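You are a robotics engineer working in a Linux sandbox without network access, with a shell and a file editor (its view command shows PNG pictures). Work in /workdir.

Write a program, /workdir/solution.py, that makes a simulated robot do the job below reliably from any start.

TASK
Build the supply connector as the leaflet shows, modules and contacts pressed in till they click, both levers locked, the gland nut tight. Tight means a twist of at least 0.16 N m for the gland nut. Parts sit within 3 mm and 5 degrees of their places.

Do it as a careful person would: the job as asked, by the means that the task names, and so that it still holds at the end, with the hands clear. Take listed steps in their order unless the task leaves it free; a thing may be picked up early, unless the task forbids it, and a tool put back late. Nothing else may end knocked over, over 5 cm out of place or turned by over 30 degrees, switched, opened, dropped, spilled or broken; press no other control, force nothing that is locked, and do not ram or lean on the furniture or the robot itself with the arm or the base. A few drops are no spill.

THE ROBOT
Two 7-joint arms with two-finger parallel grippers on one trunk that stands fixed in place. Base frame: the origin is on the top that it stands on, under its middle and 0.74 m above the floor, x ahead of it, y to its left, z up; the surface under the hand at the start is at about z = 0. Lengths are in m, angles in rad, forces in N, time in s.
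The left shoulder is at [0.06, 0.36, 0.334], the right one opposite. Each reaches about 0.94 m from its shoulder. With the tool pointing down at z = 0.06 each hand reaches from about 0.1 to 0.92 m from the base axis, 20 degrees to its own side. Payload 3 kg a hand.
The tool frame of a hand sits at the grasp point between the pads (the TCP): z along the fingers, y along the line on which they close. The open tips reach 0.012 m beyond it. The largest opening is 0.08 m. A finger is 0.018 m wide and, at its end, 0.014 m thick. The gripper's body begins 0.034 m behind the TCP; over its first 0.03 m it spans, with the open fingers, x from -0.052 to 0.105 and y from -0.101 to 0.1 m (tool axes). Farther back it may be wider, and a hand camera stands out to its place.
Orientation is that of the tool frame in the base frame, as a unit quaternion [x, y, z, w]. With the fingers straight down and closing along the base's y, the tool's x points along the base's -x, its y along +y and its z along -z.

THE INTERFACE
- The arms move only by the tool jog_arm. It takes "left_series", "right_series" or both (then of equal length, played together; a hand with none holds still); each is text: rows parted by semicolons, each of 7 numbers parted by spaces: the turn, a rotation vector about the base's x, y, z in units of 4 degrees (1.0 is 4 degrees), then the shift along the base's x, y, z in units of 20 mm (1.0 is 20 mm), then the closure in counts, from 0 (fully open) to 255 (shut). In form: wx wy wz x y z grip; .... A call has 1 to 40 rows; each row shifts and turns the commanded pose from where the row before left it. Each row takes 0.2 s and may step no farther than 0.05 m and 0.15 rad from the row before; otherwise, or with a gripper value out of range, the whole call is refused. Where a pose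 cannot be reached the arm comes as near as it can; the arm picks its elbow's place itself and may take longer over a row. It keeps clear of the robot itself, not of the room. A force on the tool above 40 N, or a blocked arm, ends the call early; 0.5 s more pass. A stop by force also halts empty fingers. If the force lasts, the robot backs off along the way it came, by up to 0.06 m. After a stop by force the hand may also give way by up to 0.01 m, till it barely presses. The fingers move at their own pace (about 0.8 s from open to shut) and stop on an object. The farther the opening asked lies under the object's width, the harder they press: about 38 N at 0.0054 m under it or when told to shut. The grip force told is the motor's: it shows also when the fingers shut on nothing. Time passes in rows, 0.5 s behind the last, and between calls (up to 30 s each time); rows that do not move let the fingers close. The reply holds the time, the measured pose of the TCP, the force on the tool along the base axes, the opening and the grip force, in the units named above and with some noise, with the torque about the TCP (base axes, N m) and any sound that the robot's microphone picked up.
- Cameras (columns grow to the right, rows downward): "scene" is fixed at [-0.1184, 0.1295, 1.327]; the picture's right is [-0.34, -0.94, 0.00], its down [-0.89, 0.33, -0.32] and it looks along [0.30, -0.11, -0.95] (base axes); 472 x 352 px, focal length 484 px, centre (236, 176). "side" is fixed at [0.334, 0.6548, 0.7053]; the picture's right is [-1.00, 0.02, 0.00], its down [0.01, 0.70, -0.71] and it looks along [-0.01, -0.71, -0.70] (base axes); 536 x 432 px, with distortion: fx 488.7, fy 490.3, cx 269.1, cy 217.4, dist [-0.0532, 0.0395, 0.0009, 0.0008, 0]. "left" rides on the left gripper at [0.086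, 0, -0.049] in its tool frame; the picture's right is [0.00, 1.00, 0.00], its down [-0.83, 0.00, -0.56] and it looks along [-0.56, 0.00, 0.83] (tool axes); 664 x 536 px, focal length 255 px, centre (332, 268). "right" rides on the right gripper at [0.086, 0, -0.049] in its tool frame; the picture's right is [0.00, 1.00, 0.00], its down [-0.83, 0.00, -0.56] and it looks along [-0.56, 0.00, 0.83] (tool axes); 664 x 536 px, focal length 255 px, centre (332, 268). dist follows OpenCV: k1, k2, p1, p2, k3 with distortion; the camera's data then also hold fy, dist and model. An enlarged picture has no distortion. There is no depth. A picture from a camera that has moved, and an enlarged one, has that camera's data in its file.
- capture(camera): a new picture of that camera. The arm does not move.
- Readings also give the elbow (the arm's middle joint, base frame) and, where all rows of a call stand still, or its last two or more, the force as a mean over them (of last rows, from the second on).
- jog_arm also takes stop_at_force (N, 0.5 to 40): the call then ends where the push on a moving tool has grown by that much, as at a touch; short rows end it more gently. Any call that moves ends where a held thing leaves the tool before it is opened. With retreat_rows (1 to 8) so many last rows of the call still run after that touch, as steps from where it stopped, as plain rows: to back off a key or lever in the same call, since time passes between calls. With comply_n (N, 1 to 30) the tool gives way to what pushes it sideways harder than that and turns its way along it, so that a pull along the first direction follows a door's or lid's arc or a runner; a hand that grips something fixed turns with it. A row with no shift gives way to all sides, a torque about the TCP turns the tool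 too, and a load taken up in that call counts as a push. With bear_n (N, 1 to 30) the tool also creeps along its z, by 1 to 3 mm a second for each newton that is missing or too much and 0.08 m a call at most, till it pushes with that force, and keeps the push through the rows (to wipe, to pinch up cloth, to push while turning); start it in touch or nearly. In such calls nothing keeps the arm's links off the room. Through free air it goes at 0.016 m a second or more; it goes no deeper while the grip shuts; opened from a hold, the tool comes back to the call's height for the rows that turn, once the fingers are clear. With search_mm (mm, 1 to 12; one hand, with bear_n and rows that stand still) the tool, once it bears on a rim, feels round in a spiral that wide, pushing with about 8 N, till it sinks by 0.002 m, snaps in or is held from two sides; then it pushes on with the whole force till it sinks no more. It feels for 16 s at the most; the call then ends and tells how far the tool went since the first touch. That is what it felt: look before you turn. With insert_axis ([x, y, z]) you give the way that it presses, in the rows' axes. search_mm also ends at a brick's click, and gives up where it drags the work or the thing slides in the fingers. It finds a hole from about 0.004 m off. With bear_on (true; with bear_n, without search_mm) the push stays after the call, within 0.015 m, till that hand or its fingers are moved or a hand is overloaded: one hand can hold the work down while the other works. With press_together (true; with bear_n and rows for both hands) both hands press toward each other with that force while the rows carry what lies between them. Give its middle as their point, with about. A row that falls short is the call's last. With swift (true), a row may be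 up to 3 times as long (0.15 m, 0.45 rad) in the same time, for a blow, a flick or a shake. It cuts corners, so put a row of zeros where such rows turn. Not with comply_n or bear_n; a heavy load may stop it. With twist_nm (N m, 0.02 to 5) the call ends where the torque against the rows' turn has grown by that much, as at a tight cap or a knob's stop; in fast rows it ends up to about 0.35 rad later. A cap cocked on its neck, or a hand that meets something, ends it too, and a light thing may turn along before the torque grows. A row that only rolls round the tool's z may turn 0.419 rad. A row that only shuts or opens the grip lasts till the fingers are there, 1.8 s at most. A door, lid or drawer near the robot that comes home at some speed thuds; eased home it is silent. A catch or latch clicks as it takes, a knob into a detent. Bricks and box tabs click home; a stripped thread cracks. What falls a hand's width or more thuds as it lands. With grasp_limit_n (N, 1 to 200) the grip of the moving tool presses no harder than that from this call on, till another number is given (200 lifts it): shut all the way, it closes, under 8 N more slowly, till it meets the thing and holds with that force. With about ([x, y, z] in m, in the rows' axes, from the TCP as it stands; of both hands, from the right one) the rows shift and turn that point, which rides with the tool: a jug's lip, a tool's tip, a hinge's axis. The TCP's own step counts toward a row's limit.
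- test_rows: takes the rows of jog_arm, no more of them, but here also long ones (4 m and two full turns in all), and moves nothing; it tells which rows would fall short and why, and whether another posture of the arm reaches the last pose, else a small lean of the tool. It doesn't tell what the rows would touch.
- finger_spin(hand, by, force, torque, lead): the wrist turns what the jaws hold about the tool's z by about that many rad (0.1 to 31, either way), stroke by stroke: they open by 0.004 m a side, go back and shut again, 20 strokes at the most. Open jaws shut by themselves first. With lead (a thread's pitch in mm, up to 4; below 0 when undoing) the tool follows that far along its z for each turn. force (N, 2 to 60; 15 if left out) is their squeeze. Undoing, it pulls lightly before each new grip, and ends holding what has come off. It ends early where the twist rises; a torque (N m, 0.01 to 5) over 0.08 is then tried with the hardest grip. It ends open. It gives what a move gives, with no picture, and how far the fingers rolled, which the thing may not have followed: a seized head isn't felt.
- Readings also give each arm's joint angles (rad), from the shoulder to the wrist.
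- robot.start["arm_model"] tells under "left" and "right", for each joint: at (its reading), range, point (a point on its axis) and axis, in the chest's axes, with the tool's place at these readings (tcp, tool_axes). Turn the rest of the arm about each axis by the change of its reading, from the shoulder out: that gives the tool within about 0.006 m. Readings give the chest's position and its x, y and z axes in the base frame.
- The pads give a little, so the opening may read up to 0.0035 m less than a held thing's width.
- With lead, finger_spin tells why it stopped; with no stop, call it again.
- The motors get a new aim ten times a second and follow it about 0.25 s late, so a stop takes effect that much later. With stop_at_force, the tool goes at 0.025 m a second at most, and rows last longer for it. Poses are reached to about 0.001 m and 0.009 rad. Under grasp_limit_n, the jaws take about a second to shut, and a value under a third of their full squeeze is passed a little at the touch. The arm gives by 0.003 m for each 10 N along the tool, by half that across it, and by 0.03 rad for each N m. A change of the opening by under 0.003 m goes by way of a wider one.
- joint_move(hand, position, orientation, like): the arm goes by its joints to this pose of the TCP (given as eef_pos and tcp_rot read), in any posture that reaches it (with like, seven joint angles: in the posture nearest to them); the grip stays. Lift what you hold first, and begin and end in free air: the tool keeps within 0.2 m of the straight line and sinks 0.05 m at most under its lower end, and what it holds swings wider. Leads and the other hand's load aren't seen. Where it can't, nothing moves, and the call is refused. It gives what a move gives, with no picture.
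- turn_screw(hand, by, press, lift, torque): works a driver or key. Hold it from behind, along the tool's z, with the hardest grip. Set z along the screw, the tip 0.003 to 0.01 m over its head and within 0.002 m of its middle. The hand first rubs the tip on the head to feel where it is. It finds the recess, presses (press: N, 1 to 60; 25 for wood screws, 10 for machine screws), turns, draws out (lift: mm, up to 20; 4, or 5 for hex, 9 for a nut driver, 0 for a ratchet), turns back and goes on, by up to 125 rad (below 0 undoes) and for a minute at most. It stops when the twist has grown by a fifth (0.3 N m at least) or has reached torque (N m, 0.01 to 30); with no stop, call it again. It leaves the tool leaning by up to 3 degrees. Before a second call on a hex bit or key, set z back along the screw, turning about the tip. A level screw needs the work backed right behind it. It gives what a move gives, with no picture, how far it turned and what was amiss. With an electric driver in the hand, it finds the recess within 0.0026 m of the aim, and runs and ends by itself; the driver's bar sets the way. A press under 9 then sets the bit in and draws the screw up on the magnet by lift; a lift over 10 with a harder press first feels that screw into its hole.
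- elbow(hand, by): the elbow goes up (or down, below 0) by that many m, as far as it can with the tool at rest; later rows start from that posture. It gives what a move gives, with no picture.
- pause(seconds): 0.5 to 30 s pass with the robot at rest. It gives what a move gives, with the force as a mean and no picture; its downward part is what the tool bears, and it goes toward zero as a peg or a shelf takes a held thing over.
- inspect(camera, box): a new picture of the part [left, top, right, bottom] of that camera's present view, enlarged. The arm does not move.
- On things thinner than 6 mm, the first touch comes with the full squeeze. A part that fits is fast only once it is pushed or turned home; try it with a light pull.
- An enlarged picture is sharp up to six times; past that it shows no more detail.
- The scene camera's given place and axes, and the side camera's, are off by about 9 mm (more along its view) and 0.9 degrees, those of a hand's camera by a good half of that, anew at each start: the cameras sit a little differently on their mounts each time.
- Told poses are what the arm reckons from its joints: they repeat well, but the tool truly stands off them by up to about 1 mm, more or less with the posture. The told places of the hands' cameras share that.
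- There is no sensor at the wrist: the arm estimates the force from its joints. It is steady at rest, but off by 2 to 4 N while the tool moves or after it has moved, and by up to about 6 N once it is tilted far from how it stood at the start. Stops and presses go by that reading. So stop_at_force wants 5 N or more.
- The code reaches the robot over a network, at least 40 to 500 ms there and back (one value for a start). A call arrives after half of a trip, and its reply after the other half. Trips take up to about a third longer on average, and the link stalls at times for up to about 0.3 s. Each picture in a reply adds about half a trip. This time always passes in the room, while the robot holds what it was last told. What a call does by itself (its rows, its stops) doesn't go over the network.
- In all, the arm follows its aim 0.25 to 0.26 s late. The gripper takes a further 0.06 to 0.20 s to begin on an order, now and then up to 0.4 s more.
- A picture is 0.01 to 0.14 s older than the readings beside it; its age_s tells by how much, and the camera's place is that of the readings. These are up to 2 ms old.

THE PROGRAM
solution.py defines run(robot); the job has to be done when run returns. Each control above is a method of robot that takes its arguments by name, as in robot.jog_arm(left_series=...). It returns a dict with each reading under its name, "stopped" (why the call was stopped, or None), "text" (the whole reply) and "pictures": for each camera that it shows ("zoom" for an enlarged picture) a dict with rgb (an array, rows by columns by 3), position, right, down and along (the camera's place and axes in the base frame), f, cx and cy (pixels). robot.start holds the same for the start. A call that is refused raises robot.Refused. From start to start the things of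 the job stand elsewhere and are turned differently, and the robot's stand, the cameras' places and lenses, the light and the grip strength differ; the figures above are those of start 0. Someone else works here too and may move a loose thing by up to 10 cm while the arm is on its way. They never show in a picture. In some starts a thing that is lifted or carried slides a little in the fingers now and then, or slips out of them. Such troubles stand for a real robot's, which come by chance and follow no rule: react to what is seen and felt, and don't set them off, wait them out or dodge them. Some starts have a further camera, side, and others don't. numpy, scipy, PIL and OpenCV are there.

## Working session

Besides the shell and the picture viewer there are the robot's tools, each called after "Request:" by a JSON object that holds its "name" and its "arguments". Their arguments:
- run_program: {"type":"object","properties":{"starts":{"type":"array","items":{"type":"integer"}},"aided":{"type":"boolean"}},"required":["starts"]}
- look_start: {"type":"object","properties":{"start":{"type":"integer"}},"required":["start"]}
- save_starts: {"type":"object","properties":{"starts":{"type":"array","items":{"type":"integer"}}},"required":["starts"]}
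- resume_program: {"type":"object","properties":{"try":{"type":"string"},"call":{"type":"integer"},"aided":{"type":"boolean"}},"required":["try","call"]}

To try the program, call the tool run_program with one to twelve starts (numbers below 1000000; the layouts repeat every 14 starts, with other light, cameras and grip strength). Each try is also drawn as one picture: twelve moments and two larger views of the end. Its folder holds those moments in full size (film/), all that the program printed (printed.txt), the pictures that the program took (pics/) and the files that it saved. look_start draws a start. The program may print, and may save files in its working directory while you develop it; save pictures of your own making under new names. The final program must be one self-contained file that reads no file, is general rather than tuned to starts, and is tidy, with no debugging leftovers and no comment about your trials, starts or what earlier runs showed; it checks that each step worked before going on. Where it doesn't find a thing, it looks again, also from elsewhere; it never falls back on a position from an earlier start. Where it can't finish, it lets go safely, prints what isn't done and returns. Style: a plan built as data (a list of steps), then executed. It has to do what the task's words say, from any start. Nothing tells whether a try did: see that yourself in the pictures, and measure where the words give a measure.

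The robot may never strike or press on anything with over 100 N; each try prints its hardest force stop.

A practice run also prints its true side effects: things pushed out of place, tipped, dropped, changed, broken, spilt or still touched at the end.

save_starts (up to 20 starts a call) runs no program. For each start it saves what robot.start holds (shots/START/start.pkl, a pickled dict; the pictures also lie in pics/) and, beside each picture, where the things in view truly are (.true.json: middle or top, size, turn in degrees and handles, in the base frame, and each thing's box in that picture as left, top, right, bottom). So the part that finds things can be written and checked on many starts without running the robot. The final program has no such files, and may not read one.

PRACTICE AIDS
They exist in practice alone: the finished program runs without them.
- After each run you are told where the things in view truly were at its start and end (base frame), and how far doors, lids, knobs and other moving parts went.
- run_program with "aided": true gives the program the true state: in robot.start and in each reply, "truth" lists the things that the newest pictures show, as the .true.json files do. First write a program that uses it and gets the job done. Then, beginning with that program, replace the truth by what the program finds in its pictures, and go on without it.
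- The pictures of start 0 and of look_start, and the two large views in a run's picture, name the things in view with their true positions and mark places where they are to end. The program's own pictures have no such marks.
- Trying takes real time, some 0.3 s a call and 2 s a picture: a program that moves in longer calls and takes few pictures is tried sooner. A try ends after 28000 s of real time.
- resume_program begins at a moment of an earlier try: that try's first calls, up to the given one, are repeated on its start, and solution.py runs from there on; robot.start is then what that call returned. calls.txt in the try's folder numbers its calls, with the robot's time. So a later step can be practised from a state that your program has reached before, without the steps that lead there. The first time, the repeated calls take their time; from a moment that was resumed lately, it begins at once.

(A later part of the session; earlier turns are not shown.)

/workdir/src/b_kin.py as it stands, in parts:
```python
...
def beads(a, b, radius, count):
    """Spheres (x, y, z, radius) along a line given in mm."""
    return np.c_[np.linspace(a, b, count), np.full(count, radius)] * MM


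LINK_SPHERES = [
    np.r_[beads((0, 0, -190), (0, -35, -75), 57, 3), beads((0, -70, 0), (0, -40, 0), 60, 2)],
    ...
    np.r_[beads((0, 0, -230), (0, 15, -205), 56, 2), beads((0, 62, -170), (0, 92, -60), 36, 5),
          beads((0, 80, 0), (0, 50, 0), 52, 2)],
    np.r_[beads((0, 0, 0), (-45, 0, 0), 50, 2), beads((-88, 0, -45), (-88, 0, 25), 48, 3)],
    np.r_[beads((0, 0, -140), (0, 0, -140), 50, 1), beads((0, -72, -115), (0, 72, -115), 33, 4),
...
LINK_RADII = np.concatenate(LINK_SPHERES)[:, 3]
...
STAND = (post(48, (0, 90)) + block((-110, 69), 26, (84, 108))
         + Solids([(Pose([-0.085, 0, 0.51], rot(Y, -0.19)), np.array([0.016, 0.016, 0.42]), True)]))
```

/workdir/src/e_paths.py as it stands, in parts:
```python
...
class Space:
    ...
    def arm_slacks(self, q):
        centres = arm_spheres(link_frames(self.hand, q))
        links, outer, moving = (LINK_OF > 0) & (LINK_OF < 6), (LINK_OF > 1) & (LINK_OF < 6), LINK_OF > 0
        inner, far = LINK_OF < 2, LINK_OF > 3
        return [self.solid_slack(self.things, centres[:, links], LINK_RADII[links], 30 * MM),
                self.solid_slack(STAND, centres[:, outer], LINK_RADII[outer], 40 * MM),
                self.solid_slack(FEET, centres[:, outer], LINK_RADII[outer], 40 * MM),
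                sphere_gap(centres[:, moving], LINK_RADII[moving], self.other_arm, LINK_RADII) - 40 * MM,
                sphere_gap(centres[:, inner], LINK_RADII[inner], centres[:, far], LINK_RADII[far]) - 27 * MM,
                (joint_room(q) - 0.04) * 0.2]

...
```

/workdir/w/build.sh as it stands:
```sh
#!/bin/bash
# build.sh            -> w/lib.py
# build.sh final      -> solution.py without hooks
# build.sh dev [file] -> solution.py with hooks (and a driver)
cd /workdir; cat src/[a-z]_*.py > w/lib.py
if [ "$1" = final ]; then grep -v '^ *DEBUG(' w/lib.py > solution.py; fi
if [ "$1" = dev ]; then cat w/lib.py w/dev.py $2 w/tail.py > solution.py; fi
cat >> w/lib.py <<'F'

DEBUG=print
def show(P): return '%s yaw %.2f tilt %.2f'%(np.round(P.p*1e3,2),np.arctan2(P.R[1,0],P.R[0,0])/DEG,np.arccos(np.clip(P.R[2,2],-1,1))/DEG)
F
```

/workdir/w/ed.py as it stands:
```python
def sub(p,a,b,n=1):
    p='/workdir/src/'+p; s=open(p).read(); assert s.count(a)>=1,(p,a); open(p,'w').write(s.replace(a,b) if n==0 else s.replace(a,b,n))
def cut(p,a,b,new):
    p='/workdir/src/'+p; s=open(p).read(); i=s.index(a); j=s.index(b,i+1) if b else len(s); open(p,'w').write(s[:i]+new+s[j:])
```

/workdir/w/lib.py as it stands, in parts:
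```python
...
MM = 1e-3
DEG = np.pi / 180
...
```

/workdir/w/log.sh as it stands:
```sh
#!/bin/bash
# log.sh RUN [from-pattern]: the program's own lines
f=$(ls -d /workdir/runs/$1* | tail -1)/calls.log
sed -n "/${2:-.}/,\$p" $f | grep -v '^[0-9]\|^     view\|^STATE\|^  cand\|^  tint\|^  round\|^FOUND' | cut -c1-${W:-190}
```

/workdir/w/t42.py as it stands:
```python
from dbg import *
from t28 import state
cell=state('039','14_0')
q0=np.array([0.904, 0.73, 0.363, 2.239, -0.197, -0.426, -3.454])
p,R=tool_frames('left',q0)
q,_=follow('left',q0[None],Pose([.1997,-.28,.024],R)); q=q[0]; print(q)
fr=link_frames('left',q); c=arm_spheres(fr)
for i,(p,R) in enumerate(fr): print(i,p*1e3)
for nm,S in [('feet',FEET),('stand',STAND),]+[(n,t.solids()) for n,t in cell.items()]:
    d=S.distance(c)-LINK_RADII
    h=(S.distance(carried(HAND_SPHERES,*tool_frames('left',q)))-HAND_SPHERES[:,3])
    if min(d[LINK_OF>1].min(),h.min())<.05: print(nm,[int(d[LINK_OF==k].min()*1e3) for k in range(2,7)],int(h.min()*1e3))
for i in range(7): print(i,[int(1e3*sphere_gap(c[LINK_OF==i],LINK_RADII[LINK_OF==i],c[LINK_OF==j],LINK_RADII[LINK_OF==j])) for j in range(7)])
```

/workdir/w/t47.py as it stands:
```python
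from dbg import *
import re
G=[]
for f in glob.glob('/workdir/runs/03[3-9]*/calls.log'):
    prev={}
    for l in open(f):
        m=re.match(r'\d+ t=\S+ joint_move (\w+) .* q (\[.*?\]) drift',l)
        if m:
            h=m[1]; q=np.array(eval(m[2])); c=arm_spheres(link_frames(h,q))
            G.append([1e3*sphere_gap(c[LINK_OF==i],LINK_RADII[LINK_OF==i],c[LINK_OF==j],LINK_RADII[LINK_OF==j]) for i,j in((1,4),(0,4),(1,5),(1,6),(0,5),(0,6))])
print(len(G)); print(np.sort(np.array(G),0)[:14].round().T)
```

```bash
cd /workdir/w && python - <<'E'
from ed import *
sub('b_kin.py','''LINK_SPHERES = [''','''def rim(y):
    """Spheres along the rim of the wrist's drum."""
    return np.array([[29 * np.cos(angle), y, 29 * np.sin(angle), 22] for angle in np.arange(6) * 60 * DEG]) * MM


LINK_SPHERES = [''')
sub('b_kin.py','beads((0, 80, 0), (0, 50, 0), 52, 2)],','beads((0, 80, 0), (0, 50, 0), 52, 2), rim(104)],')
sub('b_kin.py','beads((-88, 0, -45), (-88, 0, 25), 48, 3)],','beads((-88, 0, -45), (-88, 0, 25), 48, 3), rim(-36)],')
sub('e_paths.py','LINK_RADII[links], 30 * MM','LINK_RADII[links], 22 * MM')
sub('e_paths.py','(STAND, centres[:, outer], LINK_RADII[outer], 40 * MM','(STAND, centres[:, outer], LINK_RADII[outer], 30 * MM')
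E
./build.sh; python t42.py | sed -n '9,22p' | grep "stand\|contact\|black"; python t47.py;  (python t31.py 4 6 7 13 > o1.txt 2>&1 &  python t31.py 9 10 12 > o2.txt 2>&1; wait); cat o1.txt o2.txt | grep -o "^[0-9]* \|[a-z]*:[^ ]*\(RE\|IMP\|X\)[^ ]*" | tr '\n' ' '
```

```text
stand [169, 199, 36, 75, 154] 157
black module [386, 248, 73, 12, 78] 80
first contact [376, 234, 82, 27, 83] 84
second contact [372, 232, 68, 12, 77] 78
914
[[ 34.  38.  38.  41.  51.  70.  71.  71.  72.  73.  73.  75.  76.  78.]
 [  6.  32.  44.  46.  46.  55.  62.  65.  66.  82.  84. 102. 106. 132.]
 [ 25.  35.  49.  49.  56.  57.  59.  61.  61.  64.  65.  66.  72.  76.]
 [ 43.  44.  46.  50.  50.  54.  58.  59.  66.  67.  68.  70.  71.  73.]
 [ 60.  70.  82.  82.  93.  97.  98.  99. 101. 116. 118. 118. 119. 120.]
 [ 49.  51.  59.  59.  60.  61.  62.  62.  62.  63.  63.  66.  66.  70.]]
4  gree:s-17,0RE[r35/w30+16]l0/w30+16/l0 6  oran:s0,0RE[l0/w18+16]l0/w30+16/l0(3s) 7  oran:s0,0RE[r0/w18+10]r0/w30+16/l0(8s) 13  gask:s0,0RE[r0/w5+16]r0/w57+16/l0(3s) 9  seco:s-17,-12RE[r145/w8+34]r60/w11+16/l0(18s) gask:s0,0RE[l0/w5+16]l0/w57+16/l0(7s) 10  blue:s0,0RE[l90/w36+16]l50/w30+16/l0(3s) 12  gask:s0,0RE[l35/w5+10]l0/w57+16/l0 
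```

```bash
cd /workdir && w/build.sh dev && python -c "import ast;ast.parse(open('solution.py').read())" && cat w/tail.py
```

```text
_run=run
def run(robot):
    real=sys.stdout; sys.stdout=DEV['log']
    DEV['real']=real
    try: _run(robot); print('END',file=DEV['log'])
    except Exception as e:
        traceback.print_exc(file=DEV['log']); print('CRASH',repr(e)[:200],file=real)
    finally:
        DEV['log'].flush(); sys.stdout=real
```

Request:
{"name": "run_program", "arguments": {"starts": [68,56,57,62,65,63]}}

```text
start 68: the program ran to its end; ended at 374 s after 243 calls; force stops 0; side effects: none; picture: runs/040_start68/film.png
truly, at the start (base frame, m): module frame middle [0.399, -0.016, 0.009], turned 137.0 degrees; red gasket middle [0.197, -0.343, 0.013], turned -93.0 degrees; connector hood middle [0.374, -0.474, 0.04], turned 140.0 degrees; blue gland plug middle [0.253, -0.586, 0.012], turned 18.0 degrees; beige signal module middle [0.456, 0.159, 0.018], turned -37.0 degrees; blue air module middle [0.284, 0.396, 0.018], turned -19.0 degrees; black power module middle [0.296, 0.175, 0.022], turned 128.0 degrees; green data module middle [0.427, 0.088, 0.018], turned -110.0 degrees; orange motor module middle [0.241, 0.208, 0.022], turned 52.0 degrees; white coax module middle [0.057, 0.163, 0.018], turned 90.0 degrees; power contact middle [0.163, -0.008, 0.017], turned 91.0 degrees; power contact middle [0.32, -0.22, 0.017], turned 148.0 degrees; gland nut middle [0.329, -0.346, 0.013], turned 21.0 degrees; connector leaflet middle [0.607, -0.102, 0.133], turned -95.0 degrees; contact rack middle [0.37, -0.165, 0.009], turned -90.0 degrees; left locking lever middle [0.255, 0.023, 0.027], turned to 48.0 degrees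 (shut 0.0, open 48.0)
truly, at the end (base frame, m): module frame middle [0.256, -0.075, 0.049], turned -90.0 degrees; red gasket middle [0.197, -0.343, 0.013], turned -93.0 degrees; connector hood middle [0.374, -0.474, 0.04], turned 140.0 degrees; blue gland plug middle [0.253, -0.586, 0.012], turned 18.0 degrees; beige signal module middle [0.256, -0.028, 0.061], turned -90.0 degrees; blue air module middle [0.256, -0.048, 0.061], turned 90.0 degrees; black power module middle [0.256, -0.068, 0.061], turned 90.0 degrees; green data module middle [0.256, -0.09, 0.073], turned -90.0 degrees; orange motor module middle [0.241, 0.208, 0.022], turned 52.0 degrees; white coax module middle [0.057, 0.163, 0.018], turned 90.0 degrees; power contact middle [0.163, -0.008, 0.017], turned 91.0 degrees; power contact middle [0.32, -0.22, 0.017], turned 148.0 degrees; gland nut middle [0.329, -0.346, 0.013], turned 21.0 degrees
truly, parts that move: left locking lever turns from 0 (shut) to 48 (open) degrees: 48 at the start, 48 to 48 on the way, 48 at the end; right locking lever turns from 0 (shut) to 48 (open) degrees: 48 at the start, 48 to 48 on the way, 48 at the end
Trouble with calibrating the right camera: the looks of the right camera at the housing do not agree
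Trouble with the green module in the frame: the green module does not go home
Trouble with the green module in the frame: the green module is not where it was
CRASH ValueError('need at least one array to concatenate')

start 56: the program ran to its end; ended at 913 s after 542 calls; force stops 0; side effects: none; picture: runs/040_start56/film.png
truly, at the start (base frame, m): module frame middle [0.367, 0.086, 0.009], turned -79.0 degrees; red gasket middle [0.216, -0.255, 0.013], turned -95.0 degrees; connector hood middle [0.449, -0.334, 0.04], turned -97.0 degrees; blue gland plug middle [0.35, -0.139, 0.012], turned -155.0 degrees; beige signal module middle [0.371, 0.259, 0.018], turned 15.0 degrees; blue air module middle [0.131, -0.084, 0.018], turned -38.0 degrees; black power module middle [0.263, 0.19, 0.018], turned 6.0 degrees; green data module middle [0.234, 0.285, 0.022], turned 26.0 degrees; orange motor module middle [0.039, 0.22, 0.018], turned -63.0 degrees; white coax module middle [0.446, 0.172, 0.018], turned -126.0 degrees; power contact middle [0.323, -0.054, 0.017], turned 4.0 degrees; gland nut middle [0.349, -0.339, 0.013], turned -115.0 degrees; connector leaflet middle [0.624, 0.056, 0.133], turned -77.0 degrees; left locking lever middle [0.255, 0.123, 0.027], turned to 48.0 degrees (shut 0.0, open 48.0)
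truly, at the end (base frame, m): module frame middle [0.255, 0.024, 0.049], turned -91.0 degrees; red gasket middle [0.255, 0.02, 0.039], turned 90.0 degrees; connector hood middle [0.255, 0.02, 0.082], turned -91.0 degrees; blue gland plug middle [0.255, 0.021, 0.12], turned -127.0 degrees; beige signal module middle [0.256, 0.072, 0.061], turned 89.0 degrees; blue air module middle [0.255, 0.051, 0.061], turned 89.0 degrees; black power module middle [0.255, 0.031, 0.061], turned 89.0 degrees; green data module middle [0.255, 0.01, 0.061], turned 89.0 degrees; orange motor module middle [0.255, -0.011, 0.062], turned -90.0 degrees; white coax module middle [0.255, -0.031, 0.061], turned 90.0 degrees; power contact middle [0.248, 0.031, 0.08], turned -13.0 degrees; gland nut middle [0.255, 0.02, 0.123], turned 60.0 degrees
truly, parts that move: left locking lever turns from 0 (shut) to 48 (open) degrees: 48 at the start, -0 to 48 on the way, 0.1 at the end; right locking lever turns from 0 (shut) to 48 (open) degrees: 48 at the start, 0 to 48 on the way, 0 at the end
Trouble with calibrating the right camera: the looks of the right camera at the housing do not agree
Trouble with the frame in the housing: the frame was not between the fingers
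The connector is built.

start 57: the program ran to its end; ended at 481 s after 345 calls; force stops 0; side effects: none; picture: runs/040_start57/film.png
truly, at the start (base frame, m): module frame middle [0.379, -0.127, 0.009], turned -77.0 degrees; red gasket middle [0.218, -0.478, 0.013], turned -78.0 degrees; connector hood middle [0.386, -0.585, 0.04], turned 124.0 degrees; blue gland plug middle [0.214, -0.61, 0.012], turned 105.0 degrees; beige signal module middle [0.385, 0.045, 0.018], turned 37.0 degrees; blue air module middle [0.391, 0.192, 0.018], turned -156.0 degrees; black power module middle [0.051, 0.169, 0.018], turned 45.0 degrees; green data module middle [0.114, -0.032, 0.018], turned 116.0 degrees; orange motor module middle [0.46, -0.124, 0.018], turned 27.0 degrees; white coax module middle [0.444, 0.019, 0.018], turned -96.0 degrees; power contact middle [0.157, -0.156, 0.017], turned -80.0 degrees; power contact middle [0.183, -0.356, 0.017], turned 63.0 degrees; gland nut middle [0.222, -0.71, 0.013], turned 2.0 degrees; connector leaflet middle [0.607, -0.157, 0.133], turned -89.0 degrees; gasket rest middle [0.218, -0.478, 0.005], turned -78.0 degrees; contact rack middle [0.37, -0.265, 0.009], turned -90.0 degrees
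truly, at the end (base frame, m): module frame middle [0.255, -0.175, 0.049], turned -90.0 degrees; red gasket middle [0.218, -0.478, 0.013], turned -78.0 degrees; connector hood middle [0.386, -0.585, 0.04], turned 124.0 degrees; blue gland plug middle [0.214, -0.61, 0.012], turned 105.0 degrees; beige signal module middle [0.255, -0.128, 0.061], turned -90.0 degrees; blue air module middle [0.255, -0.149, 0.061], turned 90.0 degrees; black power module middle [0.255, -0.169, 0.061], turned 90.0 degrees; green data module middle [0.255, -0.19, 0.061], turned -91.0 degrees; orange motor module middle [0.255, -0.21, 0.061], turned -90.0 degrees; white coax module middle [0.255, -0.231, 0.073], turned 90.0 degrees; power contact middle [0.157, -0.156, 0.017], turned -80.0 degrees; power contact middle [0.183, -0.356, 0.017], turned 63.0 degrees; gland nut middle [0.222, -0.71, 0.013], turned 2.0 degrees
truly, parts that move: left locking lever turns from 0 (shut) to 48 (open) degrees: 48 at the start, 48 to 48 on the way, 48 at the end; right locking lever turns from 0 (shut) to 48 (open) degrees: 48 at the start, 48 to 48 on the way, 48 at the end
Trouble with the white module in the frame: the white module does not go home
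Trouble with the white module in the frame: the white module has shifted
Trouble with the white module in the frame: the white module has shifted
Trouble with the white module in the frame: the white module has shifted
Trouble with the white module in the frame: the white module has shifted
Trouble with the white module in the frame: the white module has shifted
Trouble with the white module in the frame: the white module has shifted
Not done: the white module in the frame; the first contact in the black module; the second contact in the black module; the gasket on the housing; the hood on t

start 62: the program ran to its end; ended at 2003 s after 1260 calls; force stops 0; side effects: none; picture: runs/040_start62/film.png
truly, at the start (base frame, m): module frame middle [0.417, -0.077, 0.009], turned -122.0 degrees; red gasket middle [0.161, -0.481, 0.013], turned -98.0 degrees; connector hood middle [0.246, -0.683, 0.04], turned 27.0 degrees; blue gland plug middle [0.471, -0.393, 0.012], turned -49.0 degrees; beige signal module middle [0.375, 0.076, 0.009], turned 25.0 degrees; blue air module middle [0.07, -0.049, 0.018], turned 12.0 degrees; black power module middle [0.435, 0.23, 0.018], turned 0.0 degrees; green data module middle [0.303, 0.222, 0.022], turned -4.0 degrees; orange motor module middle [0.056, 0.097, 0.018], turned -48.0 degrees; white coax module middle [0.374, 0.021, 0.018], turned 72.0 degrees; power contact middle [0.15, -0.226, 0.017], turned 168.0 degrees; gland nut middle [0.375, -0.527, 0.013], turned 95.0 degrees; connector leaflet middle [0.604, -0.099, 0.133], turned -93.0 degrees; contact rack middle [0.37, -0.265, 0.009], turned -90.0 degrees; right locking lever middle [0.255, -0.283, 0.027], turned to 48.0 degrees (shut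 0.0, open 48.0)
truly, at the end (base frame, m): module frame middle [0.419, -0.057, 0.009], turned -93.0 degrees; red gasket middle [0.161, -0.481, 0.013], turned -98.0 degrees; connector hood middle [0.246, -0.683, 0.04], turned 27.0 degrees; blue gland plug middle [0.471, -0.393, 0.012], turned -49.0 degrees; beige signal module middle [0.375, 0.076, 0.009], turned 25.0 degrees; blue air module middle [0.417, -0.085, 0.026], turned -93.0 degrees; black power module middle [0.435, 0.23, 0.018], turned 0.0 degrees; green data module middle [0.303, 0.222, 0.022], turned -4.0 degrees; orange motor module middle [0.056, 0.097, 0.018], turned -48.0 degrees; white coax module middle [0.42, -0.036, 0.025], turned 87.0 degrees; power contact middle [0.459, 0.047, 0.017], turned -148.0 degrees; power contact middle [0.15, -0.226, 0.017], turned 168.0 degrees; gland nut middle [0.375, -0.527, 0.013], turned 95.0 degrees; gasket rest middle [0.161, -0.481, 0.005], turned -98.0 degrees; right locking lever middle [0.255, -0.283, 0.027], turned to 48.0 degrees (shut 0.0, open 48.0); contact rack middle [0.37, -0.265, 0.009], turned -90.0 degrees
truly, parts that move: right locking lever turns from 0 (shut) to 48 (open) degrees: 48 at the start, 48 to 48 on the way, 48 at the end; left locking lever turns from 0 (shut) to 48 (open) degrees: 48 at the start, 48 to 48 on the way, 48 at the end
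Trouble with the beige module in the frame: the beige module does not go home
Trouble with the beige module in the frame: the beige module does not go home
Trouble with the blue module in the frame: the blue module does not go in
Trouble with the blue module in the frame: the blue module is not where it was
Trouble with the blue module in the frame: the blue module is nowhere to be seen
Trouble with the blue module in the frame: the blue module is nowhere to be seen
CRASH ValueError('need at least one array to concatenate')

start 65: the program ran to its end; ended at 452 s after 313 calls; force stops 0; side effects: none; picture: runs/040_start65/film.png
truly, at the start (base frame, m): module frame middle [0.396, 0.035, 0.009], turned 80.0 degrees; red gasket middle [0.25, -0.308, 0.013], turned -94.0 degrees; connector hood middle [0.356, -0.267, 0.04], turned 93.0 degrees; blue gland plug middle [0.449, -0.421, 0.012], turned 75.0 degrees; beige signal module middle [0.279, 0.123, 0.018], turned -151.0 degrees; blue air module middle [0.13, -0.029, 0.018], turned -6.0 degrees; black power module middle [0.042, 0.188, 0.018], turned -102.0 degrees; green data module middle [0.397, 0.216, 0.018], turned -20.0 degrees; orange motor module middle [0.086, -0.047, 0.018], turned 125.0 degrees; white coax module middle [0.375, 0.275, 0.018], turned -175.0 degrees; power contact middle [0.148, -0.18, 0.017], turned -6.0 degrees; power contact middle [0.165, -0.319, 0.005], turned -89.0 degrees; gland nut middle [0.451, -0.316, 0.013], turned -169.0 degrees; connector leaflet middle [0.56, 0.039, 0.133], turned -95.0 degrees; contact rack middle [0.37, -0.115, 0.009], turned -90.0 degrees; gasket rest middle [0.25, -0.308, 0.005], turned -94.0 degrees
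truly, at the end (base frame, m): module frame middle [0.255, -0.025, 0.049], turned -90.0 degrees; red gasket middle [0.25, -0.308, 0.013], turned -94.0 degrees; connector hood middle [0.356, -0.267, 0.04], turned 93.0 degrees; blue gland plug middle [0.449, -0.421, 0.012], turned 75.0 degrees; beige signal module middle [0.255, 0.022, 0.061], turned -90.0 degrees; blue air module middle [0.255, 0.002, 0.061], turned 90.0 degrees; black power module middle [0.255, -0.019, 0.061], turned 90.0 degrees; green data module middle [0.255, -0.04, 0.061], turned -90.0 degrees; orange motor module middle [0.255, -0.059, 0.061], turned 90.0 degrees; white coax module middle [0.255, -0.081, 0.073], turned 90.0 degrees; power contact middle [0.148, -0.18, 0.017], turned -6.0 degrees; power contact middle [0.165, -0.319, 0.005], turned -89.0 degrees; gland nut middle [0.451, -0.316, 0.013], turned -169.0 degrees
truly, parts that move: left locking lever turns from 0 (shut) to 48 (open) degrees: 48 at the start, 48 to 48 on the way, 48 at the end; right locking lever turns from 0 (shut) to 48 (open) degrees: 48 at the start, 48 to 48 on the way, 48 at the end
Trouble with the white module in the frame: the white module does not go home
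Trouble with the white module in the frame: the white module is not where it was
CRASH ValueError('need at least one array to concatenate')

start 63: the program ran to its end; ended at 236 s after 135 calls; force stops 0; side effects: none; picture: runs/040_start63/film.png
truly, at the start (base frame, m): module frame middle [0.426, 0.161, 0.009], turned -90.0 degrees; red gasket middle [0.327, -0.34, 0.013], turned -110.0 degrees; connector hood middle [0.178, -0.601, 0.04], turned 168.0 degrees; blue gland plug middle [0.433, -0.2, 0.012], turned -34.0 degrees; beige signal module middle [0.093, 0.097, 0.018], turned 146.0 degrees; blue air module middle [0.371, 0.185, 0.018], turned -14.0 degrees; black power module middle [0.486, 0.332, 0.018], turned -141.0 degrees; green data module middle [0.358, 0.361, 0.018], turned 74.0 degrees; orange motor module middle [0.132, 0.043, 0.018], turned -86.0 degrees; white coax module middle [0.132, -0.004, 0.018], turned -54.0 degrees; power contact middle [0.377, 0.048, 0.017], turned 150.0 degrees; power contact middle [0.312, -0.197, 0.015], turned -84.0 degrees; gland nut middle [0.009, -0.219, 0.013], turned -63.0 degrees; connector leaflet middle [0.6, 0.014, 0.133], turned -99.0 degrees; module tray middle [0.265, 0.215, 0.006], turned -90.0 degrees; contact rack middle [0.37, -0.165, 0.009], turned -90.0 degrees
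truly, at the end (base frame, m): module frame middle [0.426, 0.161, 0.009], turned -90.0 degrees; red gasket middle [0.327, -0.34, 0.013], turned -110.0 degrees; connector hood middle [0.178, -0.601, 0.04], turned 168.0 degrees; blue gland plug middle [0.433, -0.2, 0.012], turned -34.0 degrees; beige signal module middle [0.093, 0.097, 0.018], turned 146.0 degrees; blue air module middle [0.371, 0.185, 0.018], turned -14.0 degrees; black power module middle [0.486, 0.332, 0.018], turned -141.0 degrees; green data module middle [0.358, 0.361, 0.018], turned 74.0 degrees; orange motor module middle [0.132, 0.043, 0.018], turned -86.0 degrees; white coax module middle [0.132, -0.004, 0.018], turned -54.0 degrees; power contact middle [0.377, 0.048, 0.017], turned 150.0 degrees; power contact middle [0.312, -0.197, 0.015], turned -84.0 degrees; gland nut middle [0.009, -0.219, 0.013], turned -63.0 degrees
truly, parts that move: left locking lever turns from 0 (shut) to 48 (open) degrees: 48 at the start, 48 to 48 on the way, 48 at the end; right locking lever turns from 0 (shut) to 48 (open) degrees: 48 at the start, 48 to 48 on the way, 48 at the end
CRASH ValueError('need at least one array to concatenate')
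```

```bash
cd /workdir && tail -22 runs/040_start63/calls.log | cut -c1-200; for s in 68 57 65; do echo "## $s"; W=150 w/log.sh 040_start$s "the \(green\|white\) module in the frame 0" | grep -v "^right_\|^left_\|^chest\|^stops\|^pick\|^loose\|^gripped\|^  \|^Trace" | awk '/=====/{n++} {print}' | grep -B9 -A6 -m1 "does not go home"; done
```

```text
  File "solution.py", line 2369, in execute
    if not carry_out(cell, step):
           ~~~~~~~~~^^^^^^^^^^^^
  File "solution.py", line 2351, in carry_out
    step.action(cell, *step.arguments)
    ~~~~~~~~~~~^^^^^^^^^^^^^^^^^^^^^^^
  File "solution.py", line 2295, in survey
    search(cell)
    ~~~~~~^^^^^^
  File "solution.py", line 1467, in search
    look(cell, cell.housing.p if near is None else near, *manner)
    ~~~~^^^^^^^^^^^^^^^^^^^^^^^^^^^^^^^^^^^^^^^^^^^^^^^^^^^^^^^^^
  File "solution.py", line 1457, in search_round
    take_stock(cell, scan(cell, [(point, bearing) for bearing in bearings], 0.3, (18, 28), low, high, tile), low, high)
    ~~~~~~~~~~^^^^^^^^^^^^^^^^^^^^^^^^^^^^^^^^^^^^^^^^^^^^^^^^^^^^^^^^^^^^^^^^^^^^^^^^^^^^^^^^^^^^^^^^^^^^^^^^^^^^^^^^^
  File "solution.py", line 1478, in take_stock
    edge_map, forgotten = EdgeMap(views, low, high), []
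                          ~~~~~~~^^^^^^^^^^^^^^^^^^
  File "solution.py", line 1161, in __init__
    self.edges = np.concatenate(edges)
                 ~~~~~~~~~~~~~~^^^^^^^
ValueError: need at least one array to concatenate
## 68
push 29 [ 2.7 -3.3  5. ] [-1.2 -0.2  3.4] 0
host frame [256.31 -79.53  40.03] yaw 0.59 tilt 0.00 moved [0.7 0.  0. ] 0.59 17
seated green module [257.44 -89.99  43.95] yaw 0.22 tilt 0.00 [ 1.  -0.2  0.9] 0.36 101 clicks 0
host frame [255.94 -79.08  39.98] yaw 0.06 tilt 0.00 moved [ 0.3  0.5 -0. ] 0.67 214
push 22 [ 0.3 -0.9 13.4] [ 0.2 -0.4  2.6] 0
push 29 [ 0.  -1.4 13.1] [-0.5 -2.   6.3] 0
pressed 13.1 [-0.5 -2.   6.3] 0
host frame [255.93 -77.52  41.55] yaw 0.05 tilt 0.00 moved [0.3 2.  1.6] 0.69 116
seated green module [256.69 -87.91  47.4 ] yaw 0.36 tilt 0.00 [ 0.8 -0.1  2.8] 0.27 122 clicks 0
Trouble with the green module in the frame: the green module does not go home
===== the green module in the frame 1 step 9 cpu 76
Trouble with the green module in the frame: the green module is not where it was
===== the green module in the frame 2 step 9 cpu 76
ValueError: need at least one array to concatenate
## 57
push 29 [ 0.1 -0.1  6.5] [1.1 0.7 4.7] 0
host frame [ 255.13 -180.09   39.99] yaw -0.70 tilt 0.00 moved [ 0.3  0.  -0. ] 0.81 9
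seated white module [ 254.08 -231.12   54.36] yaw 0.18 tilt 0.00 [-0.4  0.5 11.4] 0.29 102 clicks 0
host frame [ 254.25 -182.71   39.99] yaw -0.43 tilt 0.00 moved [-0.5 -2.6 -0. ] 0.70 127
push 22 [ 0.7 -1.1 13.8] [ 0.5 -0.4  3.7] 0
push 29 [ 0.7 -1.4 13.5] [-0.2  0.3  5.7] 0
pressed 13.5 [-0.2  0.3  5.7] 0
host frame [ 254.01 -180.14   41.09] yaw -0.42 tilt 0.00 moved [-0.8 -0.   1.1] 0.68 52
seated white module [ 252.87 -231.7    45.72] yaw -0.73 tilt 0.00 [-0.8 -0.1  1.6] 0.33 116 clicks 0
Trouble with the white module in the frame: the white module does not go home
===== the white module in the frame 1 step 11 cpu 76
Trouble with the white module in the frame: the white module has shifted
===== the white module in the frame 2 step 11 cpu 77
Trouble with the white module in the frame: the white module has shifted
===== the white module in the frame 3 step 11 cpu 77
Trouble with the white module in the frame: the white module has shifted
## 65
push 29 [ 0.7 -0.5  4.5] [ 0.1 -1.  -1.5] 0
host frame [255.03 -29.91  40.  ] yaw 0.06 tilt 0.00 moved [0.1 0.  0. ] 0.87 10
seated white module [254.92 -80.58  44.79] yaw -0.14 tilt 0.00 [-0.2  0.8  1.8] 0.37 94 clicks 0
host frame [254.62 -28.73  40.01] yaw -0.02 tilt 0.00 moved [-0.3  1.2  0. ] 0.80 129
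push 22 [ 1.2 -1.1 14.1] [0.4 0.7 3.3] 0
push 29 [ 1.5 -1.3 13.8] [0.7 1.3 4.6] 0
pressed 13.8 [0.7 1.3 4.6] 0
host frame [254.77 -29.84  39.82] yaw -0.08 tilt 0.00 moved [-0.2  0.1 -0.2] 0.71 52
seated white module [255.78 -80.78  45.18] yaw 0.13 tilt 0.00 [1.1 0.6 2.4] 0.33 114 clicks 0
Trouble with the white module in the frame: the white module does not go home
===== the white module in the frame 1 step 11 cpu 80
Trouble with the white module in the frame: the white module is not where it was
===== the white module in the frame 2 step 11 cpu 81
ValueError: need at least one array to concatenate
```

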